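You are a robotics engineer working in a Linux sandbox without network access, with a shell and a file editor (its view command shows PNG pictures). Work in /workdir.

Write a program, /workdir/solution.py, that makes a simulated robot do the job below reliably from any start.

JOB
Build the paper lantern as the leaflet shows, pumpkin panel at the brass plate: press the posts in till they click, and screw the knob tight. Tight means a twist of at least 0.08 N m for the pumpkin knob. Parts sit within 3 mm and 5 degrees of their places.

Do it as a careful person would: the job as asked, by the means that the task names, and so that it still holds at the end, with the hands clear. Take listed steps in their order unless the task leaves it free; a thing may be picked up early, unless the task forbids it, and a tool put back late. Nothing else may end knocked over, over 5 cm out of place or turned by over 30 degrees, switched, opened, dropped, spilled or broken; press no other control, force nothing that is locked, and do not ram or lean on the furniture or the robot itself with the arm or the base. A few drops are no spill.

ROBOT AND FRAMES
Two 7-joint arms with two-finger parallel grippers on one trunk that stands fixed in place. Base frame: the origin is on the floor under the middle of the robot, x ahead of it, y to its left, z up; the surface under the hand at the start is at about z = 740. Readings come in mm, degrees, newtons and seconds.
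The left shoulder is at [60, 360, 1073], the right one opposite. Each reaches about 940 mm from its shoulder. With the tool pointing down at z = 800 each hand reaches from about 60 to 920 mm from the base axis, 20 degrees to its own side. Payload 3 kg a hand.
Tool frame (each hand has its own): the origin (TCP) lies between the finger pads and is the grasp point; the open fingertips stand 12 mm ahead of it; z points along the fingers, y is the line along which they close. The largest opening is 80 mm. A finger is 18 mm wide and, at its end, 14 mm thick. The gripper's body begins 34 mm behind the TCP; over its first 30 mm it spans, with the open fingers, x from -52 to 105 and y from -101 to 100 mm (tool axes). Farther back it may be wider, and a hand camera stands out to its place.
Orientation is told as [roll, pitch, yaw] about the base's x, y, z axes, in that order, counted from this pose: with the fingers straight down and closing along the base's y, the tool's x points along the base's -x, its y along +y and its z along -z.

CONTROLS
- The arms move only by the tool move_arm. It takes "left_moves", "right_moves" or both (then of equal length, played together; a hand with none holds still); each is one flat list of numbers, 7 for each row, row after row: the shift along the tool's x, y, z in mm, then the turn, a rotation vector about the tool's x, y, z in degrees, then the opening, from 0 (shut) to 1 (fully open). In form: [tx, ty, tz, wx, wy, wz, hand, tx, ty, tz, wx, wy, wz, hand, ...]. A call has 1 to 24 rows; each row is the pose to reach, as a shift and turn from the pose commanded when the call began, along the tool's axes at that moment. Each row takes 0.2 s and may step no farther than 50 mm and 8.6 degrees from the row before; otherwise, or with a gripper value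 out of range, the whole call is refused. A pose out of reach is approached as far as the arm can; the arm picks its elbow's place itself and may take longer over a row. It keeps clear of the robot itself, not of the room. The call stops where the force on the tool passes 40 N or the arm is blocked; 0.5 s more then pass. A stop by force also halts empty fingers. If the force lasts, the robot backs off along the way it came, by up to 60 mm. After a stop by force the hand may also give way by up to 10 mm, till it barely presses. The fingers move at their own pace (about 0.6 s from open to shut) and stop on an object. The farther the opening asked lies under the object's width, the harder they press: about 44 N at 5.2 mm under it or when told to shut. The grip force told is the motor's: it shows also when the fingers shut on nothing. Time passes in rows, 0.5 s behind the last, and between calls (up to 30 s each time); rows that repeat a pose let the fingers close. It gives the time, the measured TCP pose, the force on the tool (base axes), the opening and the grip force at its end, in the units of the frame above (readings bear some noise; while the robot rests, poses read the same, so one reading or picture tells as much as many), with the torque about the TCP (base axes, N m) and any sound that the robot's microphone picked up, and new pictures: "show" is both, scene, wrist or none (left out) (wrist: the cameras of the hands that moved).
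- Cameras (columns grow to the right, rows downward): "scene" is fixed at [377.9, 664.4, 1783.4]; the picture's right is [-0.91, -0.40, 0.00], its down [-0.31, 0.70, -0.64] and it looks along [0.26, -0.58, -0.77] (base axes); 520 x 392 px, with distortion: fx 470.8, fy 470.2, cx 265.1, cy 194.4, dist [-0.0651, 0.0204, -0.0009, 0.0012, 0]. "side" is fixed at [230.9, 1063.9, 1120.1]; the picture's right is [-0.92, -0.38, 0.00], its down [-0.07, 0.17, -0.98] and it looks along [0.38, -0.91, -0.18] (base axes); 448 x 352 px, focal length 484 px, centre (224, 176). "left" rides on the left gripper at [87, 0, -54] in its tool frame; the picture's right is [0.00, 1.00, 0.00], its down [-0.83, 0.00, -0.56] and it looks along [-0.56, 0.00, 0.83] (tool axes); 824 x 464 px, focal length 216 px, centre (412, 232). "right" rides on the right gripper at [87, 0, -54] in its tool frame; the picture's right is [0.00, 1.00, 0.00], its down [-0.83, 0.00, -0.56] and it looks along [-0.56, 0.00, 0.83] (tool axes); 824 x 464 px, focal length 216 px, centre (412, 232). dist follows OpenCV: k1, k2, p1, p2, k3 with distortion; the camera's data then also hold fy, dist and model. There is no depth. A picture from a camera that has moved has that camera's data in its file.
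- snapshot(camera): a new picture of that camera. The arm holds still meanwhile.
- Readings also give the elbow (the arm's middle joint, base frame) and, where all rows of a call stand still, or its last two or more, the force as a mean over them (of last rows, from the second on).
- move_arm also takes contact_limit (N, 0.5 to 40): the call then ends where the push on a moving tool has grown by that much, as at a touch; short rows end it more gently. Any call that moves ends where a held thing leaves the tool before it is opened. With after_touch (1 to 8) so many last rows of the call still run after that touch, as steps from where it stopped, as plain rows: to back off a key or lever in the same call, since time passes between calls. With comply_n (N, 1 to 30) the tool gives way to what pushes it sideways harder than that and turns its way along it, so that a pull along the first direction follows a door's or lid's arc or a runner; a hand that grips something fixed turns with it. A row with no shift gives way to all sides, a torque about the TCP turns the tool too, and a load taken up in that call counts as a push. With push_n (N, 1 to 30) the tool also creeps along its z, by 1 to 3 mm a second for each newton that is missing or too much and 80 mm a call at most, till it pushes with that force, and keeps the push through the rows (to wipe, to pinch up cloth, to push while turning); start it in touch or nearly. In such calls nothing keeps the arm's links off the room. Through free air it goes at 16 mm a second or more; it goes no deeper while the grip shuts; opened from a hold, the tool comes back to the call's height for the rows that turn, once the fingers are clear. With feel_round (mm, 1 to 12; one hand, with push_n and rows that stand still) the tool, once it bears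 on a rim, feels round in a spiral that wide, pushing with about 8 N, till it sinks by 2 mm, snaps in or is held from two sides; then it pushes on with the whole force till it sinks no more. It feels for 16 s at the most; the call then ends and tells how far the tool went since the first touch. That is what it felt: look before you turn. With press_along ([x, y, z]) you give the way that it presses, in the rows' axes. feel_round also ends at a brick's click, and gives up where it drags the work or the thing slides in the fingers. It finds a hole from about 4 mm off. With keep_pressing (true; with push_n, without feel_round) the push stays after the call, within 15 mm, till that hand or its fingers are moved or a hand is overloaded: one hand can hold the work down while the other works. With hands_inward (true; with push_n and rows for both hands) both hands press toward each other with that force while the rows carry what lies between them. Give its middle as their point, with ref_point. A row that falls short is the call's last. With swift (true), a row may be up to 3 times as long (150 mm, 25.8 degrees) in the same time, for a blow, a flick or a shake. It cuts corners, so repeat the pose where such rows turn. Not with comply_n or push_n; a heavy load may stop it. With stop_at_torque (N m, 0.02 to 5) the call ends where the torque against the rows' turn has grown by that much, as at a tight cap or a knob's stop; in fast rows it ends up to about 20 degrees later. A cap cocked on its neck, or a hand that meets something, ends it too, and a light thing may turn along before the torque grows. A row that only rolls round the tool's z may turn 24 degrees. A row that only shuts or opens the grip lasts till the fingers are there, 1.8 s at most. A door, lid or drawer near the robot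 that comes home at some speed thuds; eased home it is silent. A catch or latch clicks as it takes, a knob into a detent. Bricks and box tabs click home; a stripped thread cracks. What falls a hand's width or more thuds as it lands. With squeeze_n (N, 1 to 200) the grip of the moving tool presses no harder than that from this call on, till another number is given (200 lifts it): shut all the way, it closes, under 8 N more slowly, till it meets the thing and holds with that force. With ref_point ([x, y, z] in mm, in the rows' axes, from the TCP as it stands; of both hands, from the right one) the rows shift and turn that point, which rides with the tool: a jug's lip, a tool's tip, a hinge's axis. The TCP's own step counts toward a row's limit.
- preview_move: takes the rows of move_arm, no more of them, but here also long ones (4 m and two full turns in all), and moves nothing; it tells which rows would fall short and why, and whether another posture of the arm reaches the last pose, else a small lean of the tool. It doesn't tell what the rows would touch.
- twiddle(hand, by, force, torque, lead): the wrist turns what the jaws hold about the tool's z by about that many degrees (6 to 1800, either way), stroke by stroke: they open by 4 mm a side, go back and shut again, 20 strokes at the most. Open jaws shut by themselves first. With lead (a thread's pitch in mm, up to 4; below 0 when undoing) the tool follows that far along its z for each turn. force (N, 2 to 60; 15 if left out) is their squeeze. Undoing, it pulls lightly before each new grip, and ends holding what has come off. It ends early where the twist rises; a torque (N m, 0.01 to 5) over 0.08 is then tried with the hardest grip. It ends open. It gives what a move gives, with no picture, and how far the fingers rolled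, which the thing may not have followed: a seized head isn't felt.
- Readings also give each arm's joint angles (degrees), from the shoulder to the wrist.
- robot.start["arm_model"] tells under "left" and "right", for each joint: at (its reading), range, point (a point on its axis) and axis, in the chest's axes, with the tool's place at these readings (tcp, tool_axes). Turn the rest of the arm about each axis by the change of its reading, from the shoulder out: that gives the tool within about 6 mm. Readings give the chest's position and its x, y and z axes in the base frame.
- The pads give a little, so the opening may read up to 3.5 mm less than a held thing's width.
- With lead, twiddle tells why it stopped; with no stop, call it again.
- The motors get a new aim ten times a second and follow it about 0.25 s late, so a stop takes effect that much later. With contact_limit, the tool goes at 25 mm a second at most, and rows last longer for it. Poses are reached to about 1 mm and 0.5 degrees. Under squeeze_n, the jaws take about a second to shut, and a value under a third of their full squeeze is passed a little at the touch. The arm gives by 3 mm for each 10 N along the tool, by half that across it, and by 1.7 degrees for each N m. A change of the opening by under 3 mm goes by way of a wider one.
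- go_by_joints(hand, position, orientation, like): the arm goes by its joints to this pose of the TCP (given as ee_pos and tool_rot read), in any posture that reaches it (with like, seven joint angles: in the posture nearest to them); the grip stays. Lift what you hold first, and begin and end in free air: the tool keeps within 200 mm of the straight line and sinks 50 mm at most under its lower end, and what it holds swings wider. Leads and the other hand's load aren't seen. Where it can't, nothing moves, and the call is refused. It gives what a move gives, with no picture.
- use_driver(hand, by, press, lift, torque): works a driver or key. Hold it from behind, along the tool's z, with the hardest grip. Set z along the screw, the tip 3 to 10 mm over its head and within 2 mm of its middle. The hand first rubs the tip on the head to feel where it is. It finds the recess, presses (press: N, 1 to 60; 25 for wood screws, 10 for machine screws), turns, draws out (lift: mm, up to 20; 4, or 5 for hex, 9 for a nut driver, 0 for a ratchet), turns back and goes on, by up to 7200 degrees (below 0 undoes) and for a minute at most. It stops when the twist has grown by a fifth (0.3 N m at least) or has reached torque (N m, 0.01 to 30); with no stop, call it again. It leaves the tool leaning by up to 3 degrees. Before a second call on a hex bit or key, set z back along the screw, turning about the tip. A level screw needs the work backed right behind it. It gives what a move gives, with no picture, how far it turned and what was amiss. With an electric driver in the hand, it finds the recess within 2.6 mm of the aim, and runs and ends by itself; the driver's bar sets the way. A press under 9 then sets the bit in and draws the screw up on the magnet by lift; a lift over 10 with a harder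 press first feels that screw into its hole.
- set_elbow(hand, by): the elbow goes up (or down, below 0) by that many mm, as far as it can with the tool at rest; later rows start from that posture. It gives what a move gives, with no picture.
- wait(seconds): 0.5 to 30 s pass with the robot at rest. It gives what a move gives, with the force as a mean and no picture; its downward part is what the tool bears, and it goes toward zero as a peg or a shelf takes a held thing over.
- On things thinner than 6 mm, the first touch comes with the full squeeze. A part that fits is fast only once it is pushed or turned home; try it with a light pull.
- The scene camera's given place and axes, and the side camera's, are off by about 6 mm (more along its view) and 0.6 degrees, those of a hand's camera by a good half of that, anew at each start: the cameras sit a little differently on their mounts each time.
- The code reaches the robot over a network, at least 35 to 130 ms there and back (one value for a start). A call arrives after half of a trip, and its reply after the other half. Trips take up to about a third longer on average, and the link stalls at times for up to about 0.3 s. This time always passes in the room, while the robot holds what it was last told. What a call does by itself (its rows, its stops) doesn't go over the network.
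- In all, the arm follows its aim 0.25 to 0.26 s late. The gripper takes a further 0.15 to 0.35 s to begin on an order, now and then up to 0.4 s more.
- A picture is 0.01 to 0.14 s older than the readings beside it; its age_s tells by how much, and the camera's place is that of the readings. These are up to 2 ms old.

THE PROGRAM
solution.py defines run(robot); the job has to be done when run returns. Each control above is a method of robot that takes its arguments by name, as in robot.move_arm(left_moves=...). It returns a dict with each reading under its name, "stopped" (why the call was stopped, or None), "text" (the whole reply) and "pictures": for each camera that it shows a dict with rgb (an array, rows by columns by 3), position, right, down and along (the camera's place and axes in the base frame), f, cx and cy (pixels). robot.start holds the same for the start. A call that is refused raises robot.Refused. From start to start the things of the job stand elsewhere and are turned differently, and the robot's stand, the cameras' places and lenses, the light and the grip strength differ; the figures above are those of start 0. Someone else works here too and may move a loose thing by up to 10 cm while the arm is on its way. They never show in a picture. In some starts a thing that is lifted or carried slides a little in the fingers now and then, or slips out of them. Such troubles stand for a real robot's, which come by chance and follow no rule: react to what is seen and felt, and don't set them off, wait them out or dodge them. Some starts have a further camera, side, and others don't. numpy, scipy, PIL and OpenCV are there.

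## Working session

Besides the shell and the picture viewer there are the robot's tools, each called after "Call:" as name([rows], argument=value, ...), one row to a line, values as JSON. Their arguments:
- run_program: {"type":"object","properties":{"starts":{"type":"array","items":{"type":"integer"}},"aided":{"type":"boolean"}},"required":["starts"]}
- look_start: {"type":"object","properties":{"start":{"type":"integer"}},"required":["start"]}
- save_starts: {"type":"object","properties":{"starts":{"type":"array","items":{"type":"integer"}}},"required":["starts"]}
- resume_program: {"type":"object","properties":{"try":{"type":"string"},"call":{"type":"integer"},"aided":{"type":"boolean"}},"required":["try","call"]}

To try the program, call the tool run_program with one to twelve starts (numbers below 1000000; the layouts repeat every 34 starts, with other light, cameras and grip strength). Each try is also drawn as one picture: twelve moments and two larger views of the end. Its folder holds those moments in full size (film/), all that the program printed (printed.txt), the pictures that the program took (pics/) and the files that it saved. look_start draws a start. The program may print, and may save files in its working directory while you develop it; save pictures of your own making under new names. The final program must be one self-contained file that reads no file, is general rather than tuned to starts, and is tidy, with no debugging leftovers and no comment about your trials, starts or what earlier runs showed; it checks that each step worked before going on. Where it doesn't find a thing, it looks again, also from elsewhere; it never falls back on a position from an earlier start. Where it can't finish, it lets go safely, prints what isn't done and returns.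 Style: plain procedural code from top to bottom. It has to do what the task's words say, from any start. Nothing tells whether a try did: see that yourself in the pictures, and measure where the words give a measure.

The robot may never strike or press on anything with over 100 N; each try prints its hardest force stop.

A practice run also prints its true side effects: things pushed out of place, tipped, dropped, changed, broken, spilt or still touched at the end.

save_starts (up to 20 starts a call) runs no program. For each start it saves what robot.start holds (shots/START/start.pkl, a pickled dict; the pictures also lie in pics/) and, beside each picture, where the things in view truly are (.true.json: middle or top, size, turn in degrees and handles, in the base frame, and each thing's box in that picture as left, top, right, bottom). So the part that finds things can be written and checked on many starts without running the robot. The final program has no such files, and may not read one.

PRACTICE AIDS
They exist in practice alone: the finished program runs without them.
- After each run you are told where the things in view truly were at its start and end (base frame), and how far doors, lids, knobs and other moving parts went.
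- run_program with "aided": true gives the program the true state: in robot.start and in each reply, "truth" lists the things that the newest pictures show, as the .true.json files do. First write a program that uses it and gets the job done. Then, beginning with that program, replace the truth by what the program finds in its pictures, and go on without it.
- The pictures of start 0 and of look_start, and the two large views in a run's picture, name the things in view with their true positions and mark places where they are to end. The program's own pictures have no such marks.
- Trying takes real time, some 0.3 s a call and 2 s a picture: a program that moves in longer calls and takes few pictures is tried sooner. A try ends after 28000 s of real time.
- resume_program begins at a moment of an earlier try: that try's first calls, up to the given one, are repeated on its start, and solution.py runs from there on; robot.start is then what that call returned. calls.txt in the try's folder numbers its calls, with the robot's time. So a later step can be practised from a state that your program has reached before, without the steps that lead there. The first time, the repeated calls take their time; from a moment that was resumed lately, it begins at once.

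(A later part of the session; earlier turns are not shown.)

```bash
cd /workdir; ls; ls src dev; wc -l src/*.py; cat mk.sh; cat dev/wrap.py
```

```text
dev
lg.sh
mk.sh
mont.py
pics
runs
shots
solution.py
src
start0
tab.py
dev:
cal0.pkl
drop.py
e1.py
e10.py
e11.py
e12.py
e13.py
e2.py
e3.py
e4.py
e5.py
e6.py
e7.py
e8.py
e9.py
ed.py
fallen.py
final.py
fit0.py
lib0.py
lib1.py
m1.py
m2.py
m3.py
off.py
src_v1
src_v2
src_v3
t1.py
t10.py
t11.py
t12.py
t13.py
t14.py
t15.py
t16.py
t17.py
t18.py
t19.py
t2.py
t20.py
t21.py
t22.py
t23.py
t24.py
t25.py
t26.py
t27.py
t28.py
t29.py
t3.py
t4.py
t5.py
t6.py
t7.py
t8.py
t9.py
v.py
wrap.py
x.py
z.py

src:
a_geometry.py
b_kit.py
c_vision.py
d_motion.py
e_finding.py
f_planning.py
g_job.py
   84 src/a_geometry.py
  124 src/b_kit.py
  294 src/c_vision.py
  130 src/d_motion.py
  235 src/e_finding.py
  122 src/f_planning.py
  411 src/g_job.py
 1400 total
#!/bin/bash
cd /workdir; cat src/[a-z]_*.py dev/wrap.py $1 > solution.py; python -c "import solution" && wc -l solution.py


# ================================================================ DEV ONLY
import pickle, time, traceback, sys
np.set_printoptions(precision=2, suppress=True, linewidth=250)
_dev = {"n": 0, "truth": {}, "t0": time.time(), "calls": 0, "quiet": False}
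def _f(x):
    if isinstance(x, np.ndarray) and x.shape == (4, 4): return f"<{x[0,3]:.1f} {x[1,3]:.1f} {x[2,3]:.1f}|" + " ".join(f"{v:.1f}" for v in turn_of(x)) + ">"
    if isinstance(x, (float, np.floating)): return f"{x:.2f}"
    if isinstance(x, (list, tuple)): return "[" + " ".join(_f(v) for v in x) + "]"
    return str(x)
def _log(*a):
    with open("log.txt", "a") as f: print(*a, file=f)
def note(*a):
    line = " ".join([f"{link['reply']['time_s']:.0f}s c{_dev['calls']} p{_dev['n']-1}"] + [_f(x) for x in a]); _log(line)
    if str(a[0]).isupper(): _dev.setdefault("events", []).append(" ".join(line.split()[1:6]))
class _Robot:
    def __init__(s, r): s.r = r; s.start = r.start; s.Refused = r.Refused
    def __getattr__(s, k):
        f = getattr(s.r, k)
        def g(**kw):
            r = f(**kw); _dev["calls"] += 1
            for l in r["text"].split("\n"):
                key = l.split(":")[0]
                if k != "snapshot" and not key.startswith(("left_", "right_", "chest", "time_s", "left joints", "right joints", "stops so", "strokes")) and "changed by as much" not in l: _log("      >>", l[:260])
            if k == "snapshot":
                h = kw["camera"]; d = dict(r["pictures"][h]); d["truth"] = r.get("truth"); d["hand"] = h
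                d["reading"] = {a: b for a, b in link["reply"].items() if a != "pictures"}
                d["things"] = things; d["mounts"] = mounts; d["rgb"] = cv2.imencode(".png", d["rgb"])[1]
                pickle.dump(d, open(f"p{_dev['n']}.pkl", "wb")); _dev["n"] += 1
                for t in r.get("truth") or []:
                    if "board" in t["name"] or "leaflet" in t["name"]: continue
                    now = (tuple(t["centre"]), t["yaw"], t["tilt"]); old = _dev["truth"].setdefault(t["name"], [])
                    if not any(np.linalg.norm(np.subtract(now[0], o[0])) < 1.1 and abs(now[1] - o[1]) < 1.1 and abs(now[2] - o[2]) < 1.1 for o in old[-12:]):
                        old.append(now); _log(f"      TRUE p{_dev['n']-1}", t["name"], *now)
            return r
        return g
_run = run
def run(robot):
    try: _run(_Robot(robot))
    except Exception: traceback.print_exc(file=sys.stdout)
    print("; ".join(_dev.get("events", []))[:600])
    print("real", round(time.time() - _dev["t0"]), "cpu", round(time.process_time()), "calls", _dev["calls"])
```

```bash
cd /workdir; cat src/a_geometry.py src/b_kit.py
```

```text
"""Builds the paper lantern: posts, tea light, four panels, roof and knob.

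Every part is modelled as a few convex pieces. The same pieces serve to find the part in
the hand cameras' pictures, to measure its pose by its edges, and to keep the hands clear.
Lengths are in mm, angles in degrees, and poses are 4 x 4 matrices in the base frame.
"""
import itertools

import cv2
import numpy as np
from scipy.ndimage import gaussian_filter1d, map_coordinates
from scipy.spatial import ConvexHull
from scipy.spatial.transform import Rotation


# ---------------------------------------------------------------- poses

def pose(position=(0, 0, 0), turn=(0, 0, 0)):
    """The pose with this position and this rotation vector."""
    matrix = np.eye(4)
    matrix[:3, :3] = Rotation.from_rotvec(turn, degrees=True).as_matrix()
    matrix[:3, 3] = position
    return matrix


def upright(x, y, z, yaw=0.0):
    return pose((x, y, z), (0, 0, yaw))


def shifted(matrix, x=0.0, y=0.0, z=0.0):
    return pose((x, y, z)) @ matrix


def turn_of(matrix):
    return Rotation.from_matrix(matrix[:3, :3]).as_rotvec(degrees=True)


def yaw_of(matrix):
    return np.degrees(np.arctan2(-matrix[0, 1], matrix[1, 1]))


def lean_of(matrix):
    return np.degrees(np.arccos(min(1.0, abs(matrix[2, 2]))))


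def apart(a, b):
    """The level distance between two poses."""
    return np.linalg.norm(a[:2, 3] - b[:2, 3])


def angle_between(a, b):
    return np.linalg.norm(turn_of(inverse(a) @ b))


def carried(matrix, points):
    return np.asarray(points, float) @ matrix[:3, :3].T + matrix[:3, 3]


inverse = np.linalg.inv


# ---------------------------------------------------------------- shapes

def piece(points, colour=None, inset=3.0, solid=True):
    """A convex piece. Its colour shows at least inset mm deep inside its outline."""
    points = np.array(points, float)
    planes = np.unique(ConvexHull(points).equations.round(5), axis=0) if solid else None
    return {"points": points, "planes": planes, "colour": colour, "inset": inset}


def corners(xs, ys, zs):
    return list(itertools.product(xs, ys, zs))


def lathed(profile, x=0.0, y=0.0, count=24):
    """Points on a round body, from its (radius, height) pairs."""
    angles = np.linspace(0, 2 * np.pi, count, endpoint=False)
    return [(x + r * np.cos(a), y + r * np.sin(a), z) for r, z in profile for a in angles]


def placed(shape, matrix):
    back = inverse(matrix)
    return [dict(p, points=carried(matrix, p["points"]),
                 planes=None if p["planes"] is None else p["planes"] @ back) for p in shape]


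# ---------------------------------------------------------------- the kit and the hand

TABLE_Z = 740.0
TABLE_SPAN = np.array([210.0, 510.0])
MAT_Z = 746.0
MAT_HALF = np.array([150.0, 400.0])
FOOT_TOP = 16.0
SOCKETS = [(47.0, -47.0), (47.0, 47.0), (-47.0, -47.0), (-47.0, 47.0)]
POST_SEAT = 6.0
POST_IN_RACK = 2.0
ROOF_SEAT = 126.0
KNOB_SEAT = 42.0
KNOB_PITCH = 1.0
# How far ahead of the TCP the fingertips hold a panel's edge.
TIP_DEPTH = 4.0
LOOSE = ("tea light", "knob", "roof")

# Each shape has its origin in the middle of its underside. The foot's brass plate faces its -x,
# and a panel's front faces its -x.
FOOT = ([piece(lathed([(24.4, 21.9)]), "brass", 1.5, solid=False),
         piece(corners((-62, 62), (-62, 62), (0, 16)), "dark", 4.0),
         piece(corners((-62.7, -52.7), (-22.1, 22.1), (16,)), "brass", 0, solid=False)]
        + [piece(corners((x - 6.3, x + 6.3), (y - 6.3, y + 6.3), (16,)), "hole", 0, solid=False)
           for x, y in SOCKETS])
POST = [piece(corners((-8.9, 8.9), (-8.9, 8.9), (10.3, 118.4)) + corners((-7.7, 7.7), (-7.7, 7.7), (119.9,)), "dark"),
        piece(lathed([(2.7, 120.1), (2.7, 124.9), (1.6, 127.4)], count=12), "brass", 2.0),
        piece(corners((-5.8, 5.8), (-5.8, 5.8), (1.5, 10.3)) + corners((-4.5, 4.5), (-4.5, 4.5), (0,)), "dark", 0)]
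PANEL_POINTS = corners((-1.5, 1.5), (-41.2, 41.2), (3, 108.1)) + corners((-1.5, 1.5), (-37.3, 37.3), (0,))
HOLDER = [piece(corners((-8.5, 8.5), (-30, 30), (0, 20)))]
RACK = [piece(corners((-15, 15), (-31, 31), (-2, 9.3)))]
TEA_LIGHT = [piece(lathed([(19.1, 1.1), (19.1, 17.5)]), "white", 4.0),
             piece(lathed([(2, 17.5), (4, 26), (0.5, 37)], count=8))]
ROOF = [piece(corners((-40, 40), (-40, 40), (5.5,)), "purple", 4.0, solid=False),
        piece(corners((-61.7, 61.7), (-61.7, 61.7), (0, 5)), "dark", 4.0),
        piece(corners((-38, 38), (-38, 38), (5,)) + corners((-16.5, 16.5), (-16.5, 16.5), (21,))),
        piece(corners((-16.5, 16.5), (-16.5, 16.5), (21, 42))),
        piece(lathed([(2.9, 42), (2.9, 49), (2, 51.2)], count=12), "brass", 0)]
KNOB = [piece(lathed([(14.8 * np.cos(a), 10.8 + 14.3 * np.sin(a)) for a in np.radians(range(-42, 37, 13))], count=16),
              "orange", 4.0),
        piece(lathed([(2.5, 19), (2, 28)], count=6))]
LEAFLET = [piece(corners((0,), (-210, 210), (0,)) + corners((172,), (-210, 210), (265,))
                 + corners((193,), (-200, 200), (0,)), "white", 8.0)]
# How a small thing may lean on the mat's edge.
LEANS = [pose((0, 0, 9)) @ pose(turn=(20 * np.cos(a), 20 * np.sin(a), 0)) @ pose((0, 0, -9))
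         for a in np.radians(range(0, 360, 45))]

HAND_BODY = [piece(corners((-13, 13), (-101, 101), (-34,)) + corners((-31, 31), (-103, 103), (-95, -105))),
             piece(corners((-53, -28), (-15, 15), (-43, -79))),
             piece(corners((72, 108), (-15, 15), (-47, -81))),
             piece(corners((75,), (-5, 5), (-64, -74)) + corners((28,), (-5, 5), (-85, -95))),
             piece(lathed([(45, -105), (45, -200)], count=12))]


def gripper_shape(opening):
    shape = list(HAND_BODY)
    for side in (-1, 1):
        near = opening / 2
        shape.append(piece(corners((-9, 9), (side * near, side * (near + 15)), (12.4, -10))))
        shape.append(piece(corners((-9, 9), (side * (near + 7), side * (near + 15)), (-8,))
                           + corners((-11, 11), (side * (near + 14), side * (near + 30)), (-26, -34))))
    return shape


def part(shape, **facts):
    """What is known of a part.

    To find it: the level it rests at, the yaws and leans to try, the stand it sits in, the spread
    of its pose, and the least match with a picture that counts.
    To grip it: the hands, the height of the grip, the width there, the yaws, tilts, slides and
    asides of the hand that hold it well, and the swings it may make in the hand. A tall part that
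    has toppled needs its top grip or its side grip, which override these.
    To fit it: its seat in the lantern, the depth it goes in, the push that takes it there, and the
    leeway above the seat within which it is home.
    """
    return {"shape": shape, "level": MAT_Z, "yaws": (0,), "leans": [], "stand": [], "spread": (5, 5, 0, 0, 0, 5),
            "least_match": 0.7, "hands": ("right", "left"), "squeeze": 60, "grip_yaws": range(0, 360, 15),
            "tilts": (0,), "slides": ((0, 0),), "asides": (0,), "scoops": (0,), "swings": (0,), "depth": 0, "push": 4,
            "leeway": 2.5, "has_front": False, "top_grip": {}, "side_grip": {}, "hand": None, **facts}


def edge_grip(height, tilt, slides):
    """A grip with the fingertips on a panel's edge. If it lies too flat for that, they scoop it up."""
    return {"opening": 13, "height": height, "tilts": (tilt,), "slides": slides,
            "scoops": (0, 20, -20, 35, -35, 45, -45, 55, -55, 62, -62, 68, -68, 74, -74)}


def post(x, y):
    return part(POST, level=MAT_Z + POST_IN_RACK, stand=RACK, spread=(4, 4, 0, 0.3, 0.3, 3), hands=("left", "right"),
                height=98, width=17.6, opening=40, grip_yaws=(0, 180), tilts=(0, 8, 16, -8, -16, 24),
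                side_grip={"opening": 27, "height": 45, "grip_yaws": (90, -90), "tilts": (90, 75, 105, 60, 120),
                           "slides": [(-7, rise) for rise in (0, 15, -15, -30)]},
                seat=upright(x, y, POST_SEAT), depth=10, push=12, leeway=1.0)


def panel(colour, side, hands):
    return part([piece(PANEL_POINTS, colour)], stand=HOLDER, spread=(4, 4, 0, 0, 0.5, 3), hands=hands,
                height=94, width=2.4, opening=25, grip_yaws=(90, -90), swings=range(-12, 13, 2),
                tilts=(0, 8, -8, 16, -16, 22, -22, 28, -28, 40, -40),
                slides=((0, 0), (10, 0), (-10, 0), (20, 0), (-20, 0), (20, 6), (-20, 6)),
                top_grip=edge_grip(108 + TIP_DEPTH, 0, [(x, 0) for x in (0, 12, -12, 24, -24, 32, -32)]),
                side_grip=edge_grip(45, 90, [(-41 - TIP_DEPTH, z) for z in (0, 10, -10, 20, -20, -32)]),
                seat=upright(0, 0, 0, side) @ upright(-47, 0, FOOT_TOP), depth=109, has_front=True)


def kit():
    """The parts in the order of the leaflet's steps."""
    return {"foot": part(FOOT, yaws=range(-45, 45, 15), height=29.4, width=46.1, opening=64, squeeze=30,
                         tilts=(0, 6, -6, 12, -12), least_match=0.55, has_front=True),
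            **{f"post {number}": post(x, y) for number, (x, y) in enumerate(SOCKETS, 1)},
            "tea light": part(TEA_LIGHT, level=MAT_Z - 2, spread=(5, 5, 4, 3, 3, 0), height=19.5, width=36.3,
                              opening=58, squeeze=30, asides=(0, 8, -8, 14, -14), seat=upright(0, 0, FOOT_TOP),
                              depth=6, leans=LEANS),
            "acorn panel": panel("red", -90, ("right", "left")),
            "leaf panel": panel("green", 180, ("left", "right")),
            "bat panel": panel("purple", 90, ("right", "left")),
            "pumpkin panel": panel("orange", 0, ("left", "right")),
            "roof": part(ROOF, yaws=range(-40, 50, 10), spread=(5, 5, 1, 0.5, 0.5, 5), height=36, width=33.8,
                         opening=55, grip_yaws=(0, 90, 180, 270), tilts=(0, 10, -10), asides=(0, 8, -8, 14, -14),
                         swings=range(-12, 13, 2), seat=upright(0, 0, ROOF_SEAT), depth=8, push=6),
            "knob": part(KNOB, spread=(5, 5, 2, 0, 0, 0), height=15.5, width=27.7, opening=50, squeeze=30,
                         asides=(0, 8, -8, 14, -14), seat=upright(0, 0, ROOF_SEAT + KNOB_SEAT), depth=9,
                         leeway=7.3)}
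```

```bash
cd /workdir; cat src/f_planning.py
```

```text
# ---------------------------------------------------------------- planning

def surface_points(shape, spacing=6.0):
    points = []
    for p in shape:
        for a, b, c in p["points"][ConvexHull(p["points"]).simplices]:
            count = int(max(np.linalg.norm([a - b, b - c, c - a], axis=1)) / spacing) + 1
            points += [a + (i * (b - a) + j * (c - a)) / count for i in range(count + 1) for j in range(count + 1 - i)]
    points = np.array(points)
    return points[np.unique((points / (0.7 * spacing)).round(), axis=0, return_index=True)[1]]


BODY_POINTS = surface_points(HAND_BODY)
FINGER_POINTS = surface_points(gripper_shape(0)[-2:], 4.0)


def clearance(points, pieces, limit=20.0):
    """How far the points stay from the pieces, up to the limit."""
    low, high = points.min(axis=0) - limit, points.max(axis=0) + limit
    for p in pieces:
        if p["planes"] is not None and (p["points"].max(axis=0) > low).all() and (p["points"].min(axis=0) < high).all():
            limit = min(limit, (points @ p["planes"][:, :3].T + p["planes"][:, 3]).max(axis=1).min())
    return limit


def comes_down_clear(tool, opening, others, own, margin):
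    """Whether the hand can come down to this pose round the own pieces, clear of all else."""
    finger = FINGER_POINTS + (0, opening / 2, 0)
    fingers, body = carried(tool, np.vstack([finger, finger * (1, -1, 1)])), carried(tool, BODY_POINTS)
    underside = min(p["points"][:, 2].min() for p in own)
    if fingers[:, 2].min() < min(underside - 1, MAT_Z + 1) or body[:, 2].min() < MAT_Z + margin:
        return False
    up = (above(tool, 1) - tool)[:3, 3]
    return all(clearance(fingers + rise * up, others, margin) >= margin
               and clearance(body + rise * up, others + own, margin) >= margin for rise in (0, 20, 45, 75, 105))


def grips(thing):
    """The ways to grip the thing, the plainest first. The grip is the tool's pose in the thing's
    frame once it is held; the offset leads from there to the pose at which the fingers shut."""
    def oddness(way):
        hand, yaw, tilt, slide, aside, scoop = way
        turned = abs((yaw_of(thing["pose"]) + yaw + 180) % 360 - 180)
        slope = abs(thing["pose"][2, :2] @ (-np.sin(np.radians(yaw)), np.cos(np.radians(yaw))))
        return (40 * thing["hands"].index(hand) + turned / 40 + 200 * max(0, slope - 0.05) + abs(scoop)
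                + abs(tilt - thing["tilts"][0]) + abs(slide[0]) / 2 + 3 * abs(slide[1]) + abs(aside))

    ways = itertools.product(*(thing[key] for key in ("hands", "grip_yaws", "tilts", "slides", "asides", "scoops")))
    for hand, yaw, tilt, slide, aside, scoop in sorted(ways, key=oddness):
        aside += 6 * np.tan(np.radians(scoop))
        yield {"hand": hand, "yaw": yaw, "scoop": scoop, "opening": min(80, thing["opening"] + 2 * abs(aside)),
               "grip": upright(0, 0, thing["height"], yaw) @ pointing_down(slide[0], 0, slide[1], 0, tilt),
               "offset": pose((0, 0, TIP_DEPTH), (scoop, 0, 0)) @ pose((0, aside, -TIP_DEPTH))}


def plan_grip(name, goal, failed=(), **facts):
    """A grip, unlike the failed ones, with which a hand can take the thing and put it at the goal,
    if there is one. The facts override the thing's own. None if there is no such grip."""
    thing = {**things[name], **facts}
    at_start, at_goal = scenery(name), scenery(name, "giver")

    def works(where, tool, opening, rise, others):
        return (all(can_reach(plan["hand"], above(tool, up), stretch) for up in (0, rise))
                and comes_down_clear(tool, opening, others, placed(thing["shape"], where), margin))

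    def is_like(old):
        return (plan["hand"] == old["hand"] and angle_between(plan["grip"], old["grip"]) < 20
                and np.linalg.norm((plan["grip"] - old["grip"])[:3, 3]) < 8)

    for margin, stretch in ((9.0, 0.0), (4.0, 0.0), (2.0, 0.0), (2.0, 2.5)):
        for plan in grips(thing):
            tool = thing["pose"] @ plan["grip"] @ plan["offset"]
            if any(map(is_like, failed)) or not works(thing["pose"], tool, plan["opening"], 50, at_start):
                continue
            if goal is None:
                note("plan", name, plan["hand"], plan["yaw"], stance(plan["hand"], tool), plan["scoop"], margin, plan["grip"][:3, 3])
                return plan
            for turn in (0,) if thing["has_front"] else np.array([0, 90, -90, 180]) - plan["yaw"]:
                where = goal @ upright(0, 0, 3, turn)
                if works(where, where @ plan["grip"], things[name]["opening"], thing["depth"] + 30, at_goal):
                    note("plan", name, plan["hand"], plan["yaw"], stance(plan["hand"], tool), round(plan["offset"][1, 3]), turn, margin, plan["grip"][:3, 3], plan["scoop"])
                    return dict(plan, turn=turn)
    return None


def mat_spots(border, step):
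    mat, half = things["mat"]["pose"], MAT_HALF - border
    return [mat @ upright(x, y, 0) for x in np.arange(-half[0], half[0], step) for y in np.arange(-half[1], half[1], step)]


def in_the_way(name, where, spot):
    """Whether the loose thing, standing there, would hinder the foot's move to the spot or the work there."""
    radius = np.linalg.norm(things[name]["shape"][0]["points"][:, :2], axis=1).max() + (30 if name == "roof" else 0)
    track = np.linspace(things["foot"]["pose"][:2, 3], spot[:2, 3], 12)
    return abs(track - where[:2, 3]).max(axis=1).min() < 72 + radius or apart(where, spot) < 115 + 0.7 * radius


def choose_spot():
    """Where on the mat to build: near the foot, with room, and where both hands reach every side."""
    fixed = [thing["pose"] for name, thing in things.items() if "post" in name or "panel" in name]

    def drawback(spot):
        reach = min(spare_reach("left", spot @ pointing_down(47, 0, 240)), spare_reach("right", spot @ pointing_down(0, 47, 240)))
        return (apart(spot, things["foot"]["pose"]) + 30 * max(0, 4 - reach)
                + 100 * sum(in_the_way(name, things[name]["pose"], spot) for name in LOOSE))

    return min((spot for spot in mat_spots(70, 6.0) if min(apart(spot, other) for other in fixed) > 112), key=drawback)


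def parking_spots(name, spot):
    """Free places on the mat for a loose thing, the roomiest first."""
    others = [p["points"][:, :2] for p in scenery(name, "leaflet")]
    border = 90 if name == "roof" else 30

    def merit(where):
        room = min(np.linalg.norm(np.clip(where[:2, 3], p.min(axis=0), p.max(axis=0)) - where[:2, 3]) for p in others)
        return min(room, border + 60) + 0.3 * min(apart(where, spot), 180) - 0.05 * apart(where, things[name]["pose"])

    return sorted((where for where in mat_spots(border, 15.0) if not in_the_way(name, where, spot)
                   and spare_reach("right", where @ pointing_down(0, 0, 20)) > 10), key=merit, reverse=True)[:3]
```

```bash
cd /workdir; cat src/g_job.py
```

```text
# ---------------------------------------------------------------- handling

def raise_hand(hand, rise, step=10):
    move(hand, drawn_in(hand, above(aims[hand], rise)), step=step)


def approach(name, plan):
    """Brings the open hand round the thing, measuring it on the way. False if it has moved."""
    thing, hand = things[name], plan["hand"]
    grip = plan["grip"] @ plan["offset"]
    planned = thing["pose"]
    top = max(p["points"][:, 2].max() for p in body_of(name)) - (planned @ grip)[2, 3]
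    openings[hand] = plan["opening"]
    for rise in (max(top + 35, MAT_Z + 160 - (planned @ grip)[2, 3]), top + 22, 0):
        target = above(thing["pose"] @ grip, rise)
        if rise > top + 22:
            arrived = travel(hand, drawn_in(hand, target))
        else:
            arrived = move(hand, target, step=5, contact_limit=4)
        if not measure(name, look(hand)):
            note("GONE", name)
            if not thing["hand"]:
                find(name)
            return False
        moved = apart(thing["pose"], planned) > 8 or angle_between(planned, thing["pose"]) > 10
        if moved or not arrived:
            note("MOVED" if moved else "BLOCKED", name)
            return False
    return apart(thing["pose"] @ grip, tool_pose(hand)) < 2.5


def holds(name, hand):
    return abs(reading(hand, "width") - things[name]["width"]) < 2


def close_on(name, plan):
    """Shuts the hand and works out how the thing lies in it. False if the width is not the thing's.
    A panel that is scooped up swings in between the pads as they rise with a light squeeze."""
    thing, hand = things[name], plan["hand"]
    slack = inverse(tool_pose(hand)) @ thing["pose"] @ plan["grip"] @ plan["offset"]
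    if plan["scoop"]:
        set_opening(hand, 0, squeeze_n=5)
        note("pinched", reading(hand, "width"), reading(hand, "ft_force"), look(hand) and 0)
        raise_hand(hand, 110, step=4)
        note("scooped", reading(hand, "width"), reading(hand, "ft_force"), look(hand) and 0)
    set_opening(hand, 0, squeeze_n=thing["squeeze"])
    note("closed", name, reading(hand, "width"), slack)
    if not holds(name, hand):
        note("WIDTH", name)
        set_opening(hand, plan["opening"])
        return False
    held = pose(slack[:3, 3] * (1, 0, 1), (0, turn_of(slack)[1], 0)) @ inverse(plan["grip"])
    thing.update({key: kit()[name][key] for key in ("shape", "spread", "leans")},
                 hand=hand, held=held, taken_from=tool_pose(hand) @ held)
    return True


def let_go(name, hand):
    thing = things[name]
    thing.update(hand=None, pose=tool_pose(hand) @ thing["held"])
    set_opening(hand, thing["opening"])
    raise_hand(hand, 45)


def pick(name, goal, **facts):
    """Takes the thing with a grip that suits the goal. Returns the plan, or None if there is no such grip."""
    tried = []
    for _ in range(7):
        plan = plan_grip(name, goal, tried[1:], **facts) or plan_grip(name, goal, **facts)
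        if plan is None:
            return None
        if approach(name, plan) and close_on(name, plan):
            return plan
        tried.append(plan)
        raise_hand(plan["hand"], 45)
    raise Stuck(f"the {name} can't be gripped")


def lift(name, hand):
    raise_hand(hand, 26, step=6)
    return holds(name, hand)


def carry(name, hand, where):
    """Takes the held thing to this pose. False if it is lost on the way."""
    travel(hand, drawn_in(hand, where @ inverse(things[name]["held"])))
    return holds(name, hand)


def measure_held(name, hand):
    """Measures how the thing lies in the hand. Where it fits badly there, it may have slid or swung,
    which the other hand's camera helps to tell from the side. Returns this hand's view."""
    thing, view = things[name], look(hand)
    tool, shape, others = view["tool"], placed(thing["shape"], thing["held"]), scenery(name)
    fine, rough = (0.5, 0.3, 0.7, 0.1, 0.3, 0.2), (0.7, 0.4, 1.5, 0.1, 0.7, 0.2)
    where, share = refine([view], shape, others, tool, fine, (3, 2, 1.5))
    note("held", name, inverse(tool) @ where, share)
    if share < 0.8:
        views = [view, look(OTHER[hand])]
        views[1]["fingers"] += view["fingers"]

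        def merits(at):
            return np.array([edge_share(v, placed(shape, at), others) for v in views])

        starts = [shifted(tool, z=-drop) @ pose(turn=(0, swing, 0)) for drop in range(32) for swing in thing["swings"]]
        starts.sort(key=lambda at: -merits(at).sum())
        slid = max((refine(views, shape, others, at, rough)[0] for at in starts[:5]), key=lambda at: merits(at).sum())
        gain = merits(slid) - merits(where)
        note("   loose", inverse(tool) @ slid, merits(where), merits(slid))
        if gain[0] > 0.15 and gain.sum() > 0.3:
            note("SLID", name, inverse(tool) @ slid)
            where = refine([view], shape, others, slid, fine, (3, 2, 1.5))[0]
    thing["held"] = inverse(tool) @ where @ thing["held"]
    thing["pose"] = tool @ thing["held"]
    return view


def recover(name, hand):
    """Looks for a thing that has left the hand. It may now lean, or lie on something."""
    thing = things[name]
    thing.update(hand=None, spread=np.where(kit()[name]["spread"], (5, 5, 10, 5, 5, 5), 0))
    note("LOST", name)
    set_opening(hand, thing["opening"])
    find(name)


def hand_over(name):
    """One hand takes a toppled part by its side and holds it out to the other, which takes it by
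    its top. Returns the plan of the hand that had it last."""
    thing = things[name]
    first = pick(name, None, **thing["side_grip"])
    if first is None:
        raise Stuck(f"no hand can take the {name} as it lies")
    giver = first["hand"]
    offer = things["mat"]["pose"] @ pointing_down(-100, 0, 230, 90 * MIRROR[giver], 45)
    if not (lift(name, giver) and carry(name, giver, offer @ thing["held"])):
        return first
    note("OFFER", name, tool_pose(giver), reading(giver, "joint angles"), reading(giver, "elbow"))
    thing.update(pose=tool_pose(giver) @ thing["held"], spread=(0.3, 4, 4, 3, 0.2, 0.3),
                 leans=[inverse(thing["held"]) @ pose(turn=(0, swing, 0)) @ thing["held"] for swing in (-12, -6, 6, 12)])
    things["giver"] = part(gripper_shape(thing["width"]), pose=tool_pose(giver))
    second = pick(name, seat_of(name), hands=(OTHER[giver],))
    del things["giver"]
    if second is None:
        raise Stuck(f"the {name} can't be handed over")
    note("TAKEN", name, reading(OTHER[giver], "ft_force"), reading(OTHER[giver], "joint angles"), reading(OTHER[giver], "elbow"))
    thing["taken_from"] = thing["first_pose"]
    set_opening(giver, thing["opening"])
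    move(giver, aims[giver] @ pose((0, 0, -90)), step=15)
    return second


def put_down(name, hand, where):
    """Lowers the held thing at this pose until it bears, and lets go. False if it is lost on the way."""
    if not carry(name, hand, shifted(where, z=25)):
        return False
    measure_held(name, hand)
    move(hand, shifted(where, z=22) @ inverse(things[name]["held"]))
    move(hand, shifted(where, z=-10) @ inverse(things[name]["held"]), step=2, contact_limit=3)
    let_go(name, hand)
    return True


def park(name, spot):
    """Moves a loose thing to a free place on the mat."""
    for goal in parking_spots(name, spot):
        plan = pick(name, goal, tilts=(0, 4, -4, 8, -8, 12, -12, 20, -20, 30, -30))
        if plan is not None:
            hand = plan["hand"]
            if not (lift(name, hand) and put_down(name, hand, goal @ upright(0, 0, 0, plan["turn"]))):
                recover(name, hand)
            elif not measure(name, look(hand)):
                find(name)
            return
    raise Stuck(f"the {name} is out of the hands' reach")


# ---------------------------------------------------------------- the leaflet's steps

STROKE = 168.0
TIGHT = 0.18


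def set_foot():
    """Slides the foot, by its ring, to a spot where both hands can work on it."""
    foot = things["foot"]
    spot = choose_spot()
    note("spot", spot)
    for _ in range(5):
        for name in LOOSE:
            if in_the_way(name, things[name]["pose"], spot):
                park(name, spot)
        if apart(foot["pose"], spot) < 4 and abs(yaw_of(inverse(spot) @ foot["pose"])) < 5:
            return
        start = foot["pose"]
        plan = pick("foot", spot)
        if plan is None:
            break
        hand = plan["hand"]
        if apart(foot["pose"], start) < 8:
            move(hand, spot @ inverse(foot["held"]), step=6, turn=4, contact_limit=12)
        let_go("foot", hand)
        foot["pose"] = upright(*foot["pose"][:2, 3], MAT_Z, yaw_of(foot["pose"]))
        if not measure("foot", look(hand)):
            find("foot")
    raise Stuck("the foot can't be brought within reach")


def seat_of(name, turn=0):
    return things["foot"]["pose"] @ things[name]["seat"] @ upright(0, 0, 0, turn)


def above_seat(name, hand):
    return (tool_pose(hand) @ things[name]["held"])[2, 3] - seat_of(name)[2, 3]


def is_home(name, hand):
    return "snap" in link["sounds"] or above_seat(name, hand) < things[name]["leeway"]


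def line_up(name, plan):
    """Brings the held part right over its seat, measuring both. False if the part is lost."""
    thing, hand = things[name], plan["hand"]
    gaps = [125, 30] if name == "tea light" else [42, 10]
    for _ in range(6):
        if not carry(name, hand, shifted(seat_of(name, plan["turn"]), z=thing["depth"] + gaps[0])):
            return False
        aimed = seat_of(name, plan["turn"]) @ inverse(thing["held"])
        if not measure("foot", measure_held(name, hand)):
            note("GONE", "foot")
            find("foot")
        elif apart(aimed, seat_of(name, plan["turn"]) @ inverse(thing["held"])) < 5:
            gaps.pop(0)
            if not gaps:
                return True
    raise Stuck(f"the {name} can't be lined up with its seat")


def feel_for_grooves(hand):
    """Lets a panel that bears on the posts' tops feel round until it sinks."""
    downward = [float(v) for v in -aims[hand][2, :3]]
    command("move_arm", **{hand + "_moves": [0] * 14}, push_n=3, feel_round=3, press_along=downward)
    take_aim(hand)


def lower_in(name, plan, nudge):
    """Lowers the held part into its seat until it bears. A post that hasn't clicked is pressed on,
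    and the knob is given its first turn."""
    thing, hand = things[name], plan["hand"]
    tool = shifted(seat_of(name, plan["turn"]) @ inverse(thing["held"]), *nudge)
    move(hand, shifted(tool, z=thing["depth"] + 5))
    if name.endswith("panel"):
        if not move(hand, shifted(tool, z=thing["depth"] - 12), step=1.5, contact_limit=thing["push"]):
            feel_for_grooves(hand)
            note("felt", inverse(seat_of(name)) @ tool_pose(hand) @ thing["held"], reading(hand, "ft_force"))
        if above_seat(name, hand) > thing["depth"] - 7:
            return
        if not move(hand, shifted(tool, z=6), step=5, contact_limit=2 * thing["push"]):
            return
    move(hand, shifted(tool, z=-7), step=1, contact_limit=thing["push"])
    note("lowered", name, above_seat(name, hand), inverse(tool) @ tool_pose(hand), reading(hand, "ft_force"), reading(hand, "ft_torque"), link["sounds"])
    if name.startswith("post") and "snap" not in link["sounds"] and above_seat(name, hand) < 5:
        note("NOSNAP")
        move(hand, shifted(tool, z=-12), step=1, contact_limit=2 * thing["push"])
    if name == "knob" and above_seat(name, hand) < thing["depth"] + 2:
        move(hand, aims[hand] @ pose(turn=(0, 0, STROKE)), turn=8.4, push_n=3)
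        take_aim(hand)
        note("started", above_seat(name, hand), tool_pose(hand))


def bring_home(name, plan):
    """Puts the held part in its seat; after a miss it measures anew and aims a little to one side.
    False if the part is lost."""
    hand = plan["hand"]
    for nudge in [(0, 0), (0, 0), (0.9, 0), (-0.9, 0), (0, 0.9), (0, -0.9), (0, 0), (1, 1), (-1, -1), (1, -1), (-1, 1)]:
        if not line_up(name, plan):
            return False
        lower_in(name, plan, nudge)
        if not holds(name, hand):
            return False
        if not is_home(name, hand):
            measure_held(name, hand)
        if is_home(name, hand):
            return True
        note("MISS", name, round(above_seat(name, hand)))
        raise_hand(hand, things[name]["depth"] + 10 - above_seat(name, hand), step=5)
    raise Stuck(f"the {name} doesn't go in")


def resists(hand):
    """Twists on slowly. True if the twist grows well past what counts as tight."""
    for _ in range(8):
        play(hand, [aims[hand] @ pose(turn=(0, 0, 3))] * 8)
        note("twist", reading(hand, "ft_torque"), reading(hand, "ft_force"), reading(hand, "width"), tool_pose(hand))
        if reading(hand, "ft_torque")[2] > TIGHT:
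            return True
    return False


def screw_tight(hand):
    """Runs the knob down its stud stroke by stroke, pressing so that the lantern doesn't turn along.
    False if the knob is lost."""
    knob = things["knob"]
    rise = above_seat("knob", hand)
    knob.update(hand=None, pose=shifted(seat_of("knob"), z=rise))
    for _ in range(24):
        set_opening(hand, knob["opening"])
        yaw = wrist_middle(hand, aims[hand]) + STROKE / 2
        move(hand, aims[hand] @ pose(turn=(0, 0, stance(hand, aims[hand])[5] - yaw)), turn=20)
        view = look(hand)
        if not measure("foot", view):
            find("foot")
        knob["pose"] = shifted(seat_of("knob"), z=rise)
        note("knob seen", rise, inverse(seat_of("knob")) @ fit_edges("knob", [view], knob["pose"])[0])
        grip = pointing_down(*shifted(knob["pose"], z=knob["height"])[:3, 3], yaw)
        travel(hand, grip)
        set_opening(hand, 0, squeeze_n=knob["squeeze"])
        if not holds("knob", hand):
            return False
        move(hand, shifted(grip, z=-3))
        note("pressed", reading(hand, "ft_force"), reading(hand, "width"))
        if move(hand, aims[hand] @ pose(turn=(0, 0, STROKE)), turn=12, stop_at_torque=0.15):
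            note("stroke", reading(hand, "ft_torque"), reading(hand, "ft_force"), tool_pose(hand), elbow_swing(hand))
            rise = max(0.0, rise - KNOB_PITCH * STROKE / 360)
        else:
            note("stopped", reading(hand, "ft_torque"), reading(hand, "ft_force"), tool_pose(hand))
            move(hand, shifted(aims[hand], z=-4.5), step=1.5)
            if resists(hand):
                raise_hand(hand, 4.5)
                return True
    raise Stuck("the knob doesn't get tight")


def sits(name, hand):
    """Looks whether the part sits in its seat, from another side if need be."""
    thing = things[name]
    thing["pose"] = seat_of(name)
    _, _, z, _, _, yaw = stance(hand, aims[hand])
    for yaw in (yaw, wrist_middle(hand, aims[hand]) - 45, wrist_middle(hand, aims[hand]) + 45):
        view = look_from(hand, pointing_down(*things["foot"]["pose"][:2, 3], max(z, MAT_Z + 185), yaw))
        measure("foot", view)
        thing["pose"] = seat_of(name)
        where, share = refine([view], thing["shape"], scenery(name), seat_of(name), (2, 2, 2, 0.5, 0.5, 1))
        note("sits", name, inverse(seat_of(name)) @ where, share)
        if share > 0.55 and np.linalg.norm((where - seat_of(name))[:3, 3]) < 2.2:
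            return True
        note("UNSEEN", name)
    if share > 0.55:
        thing["pose"] = where
    else:
        find(name)
    return False


def fit(name):
    """Fetches the part and fits it to the lantern."""
    thing = things[name]
    for _ in range(5):
        plan = pick(name, seat_of(name))
        if plan is None and name in LOOSE:
            park(name, things["foot"]["pose"])
            continue
        plan = plan or pick(name, seat_of(name), **thing["top_grip"]) or hand_over(name)
        hand, link["sounds"] = plan["hand"], ""
        if name == "knob":
            plan["turn"] = wrist_middle(hand, seat_of(name)) + STROKE / 2 - yaw_of(seat_of(name) @ plan["grip"] @ DOWN)
        if not (lift(name, hand) and bring_home(name, plan) and (name != "knob" or screw_tight(hand))):
            recover(name, hand)
            continue
        let_go(name, hand)
        if sits(name, hand):
            things["foot"]["shape"] = things["foot"]["shape"] + placed(things.pop(name)["shape"], thing["seat"])
            if name == "roof":
                things["foot"]["spread"] = (5, 5, 1, 0, 0, 5)
            return
    raise Stuck(f"the {name} can't be fitted")


def clear_hands():
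    """Puts back whatever a hand still holds, and takes both hands away."""
    for name, thing in things.items():
        if thing["hand"]:
            put_down(name, thing["hand"], thing["taken_from"])
    for hand in SHOULDERS:
        if openings[hand] == 0:
            set_opening(hand, 50)
            raise_hand(hand, 45)
        rest(hand)


def run(robot):
    link.update(robot=robot, reply=robot.start)
    things.clear()
    for hand in SHOULDERS:
        take_aim(hand)
        openings[hand] = 80
    to_do = list(kit())
    try:
        survey()
        while to_do:
            if to_do[0] == "foot":
                set_foot()
            else:
                fit(to_do[0])
            to_do.pop(0)
        print("The lantern is built, and its knob is tight.")
    except (Stuck, robot.Refused) as reason:
        print(f"Stopped: {reason}. Not done: {', '.join(to_do)}.")
    clear_hands()
```

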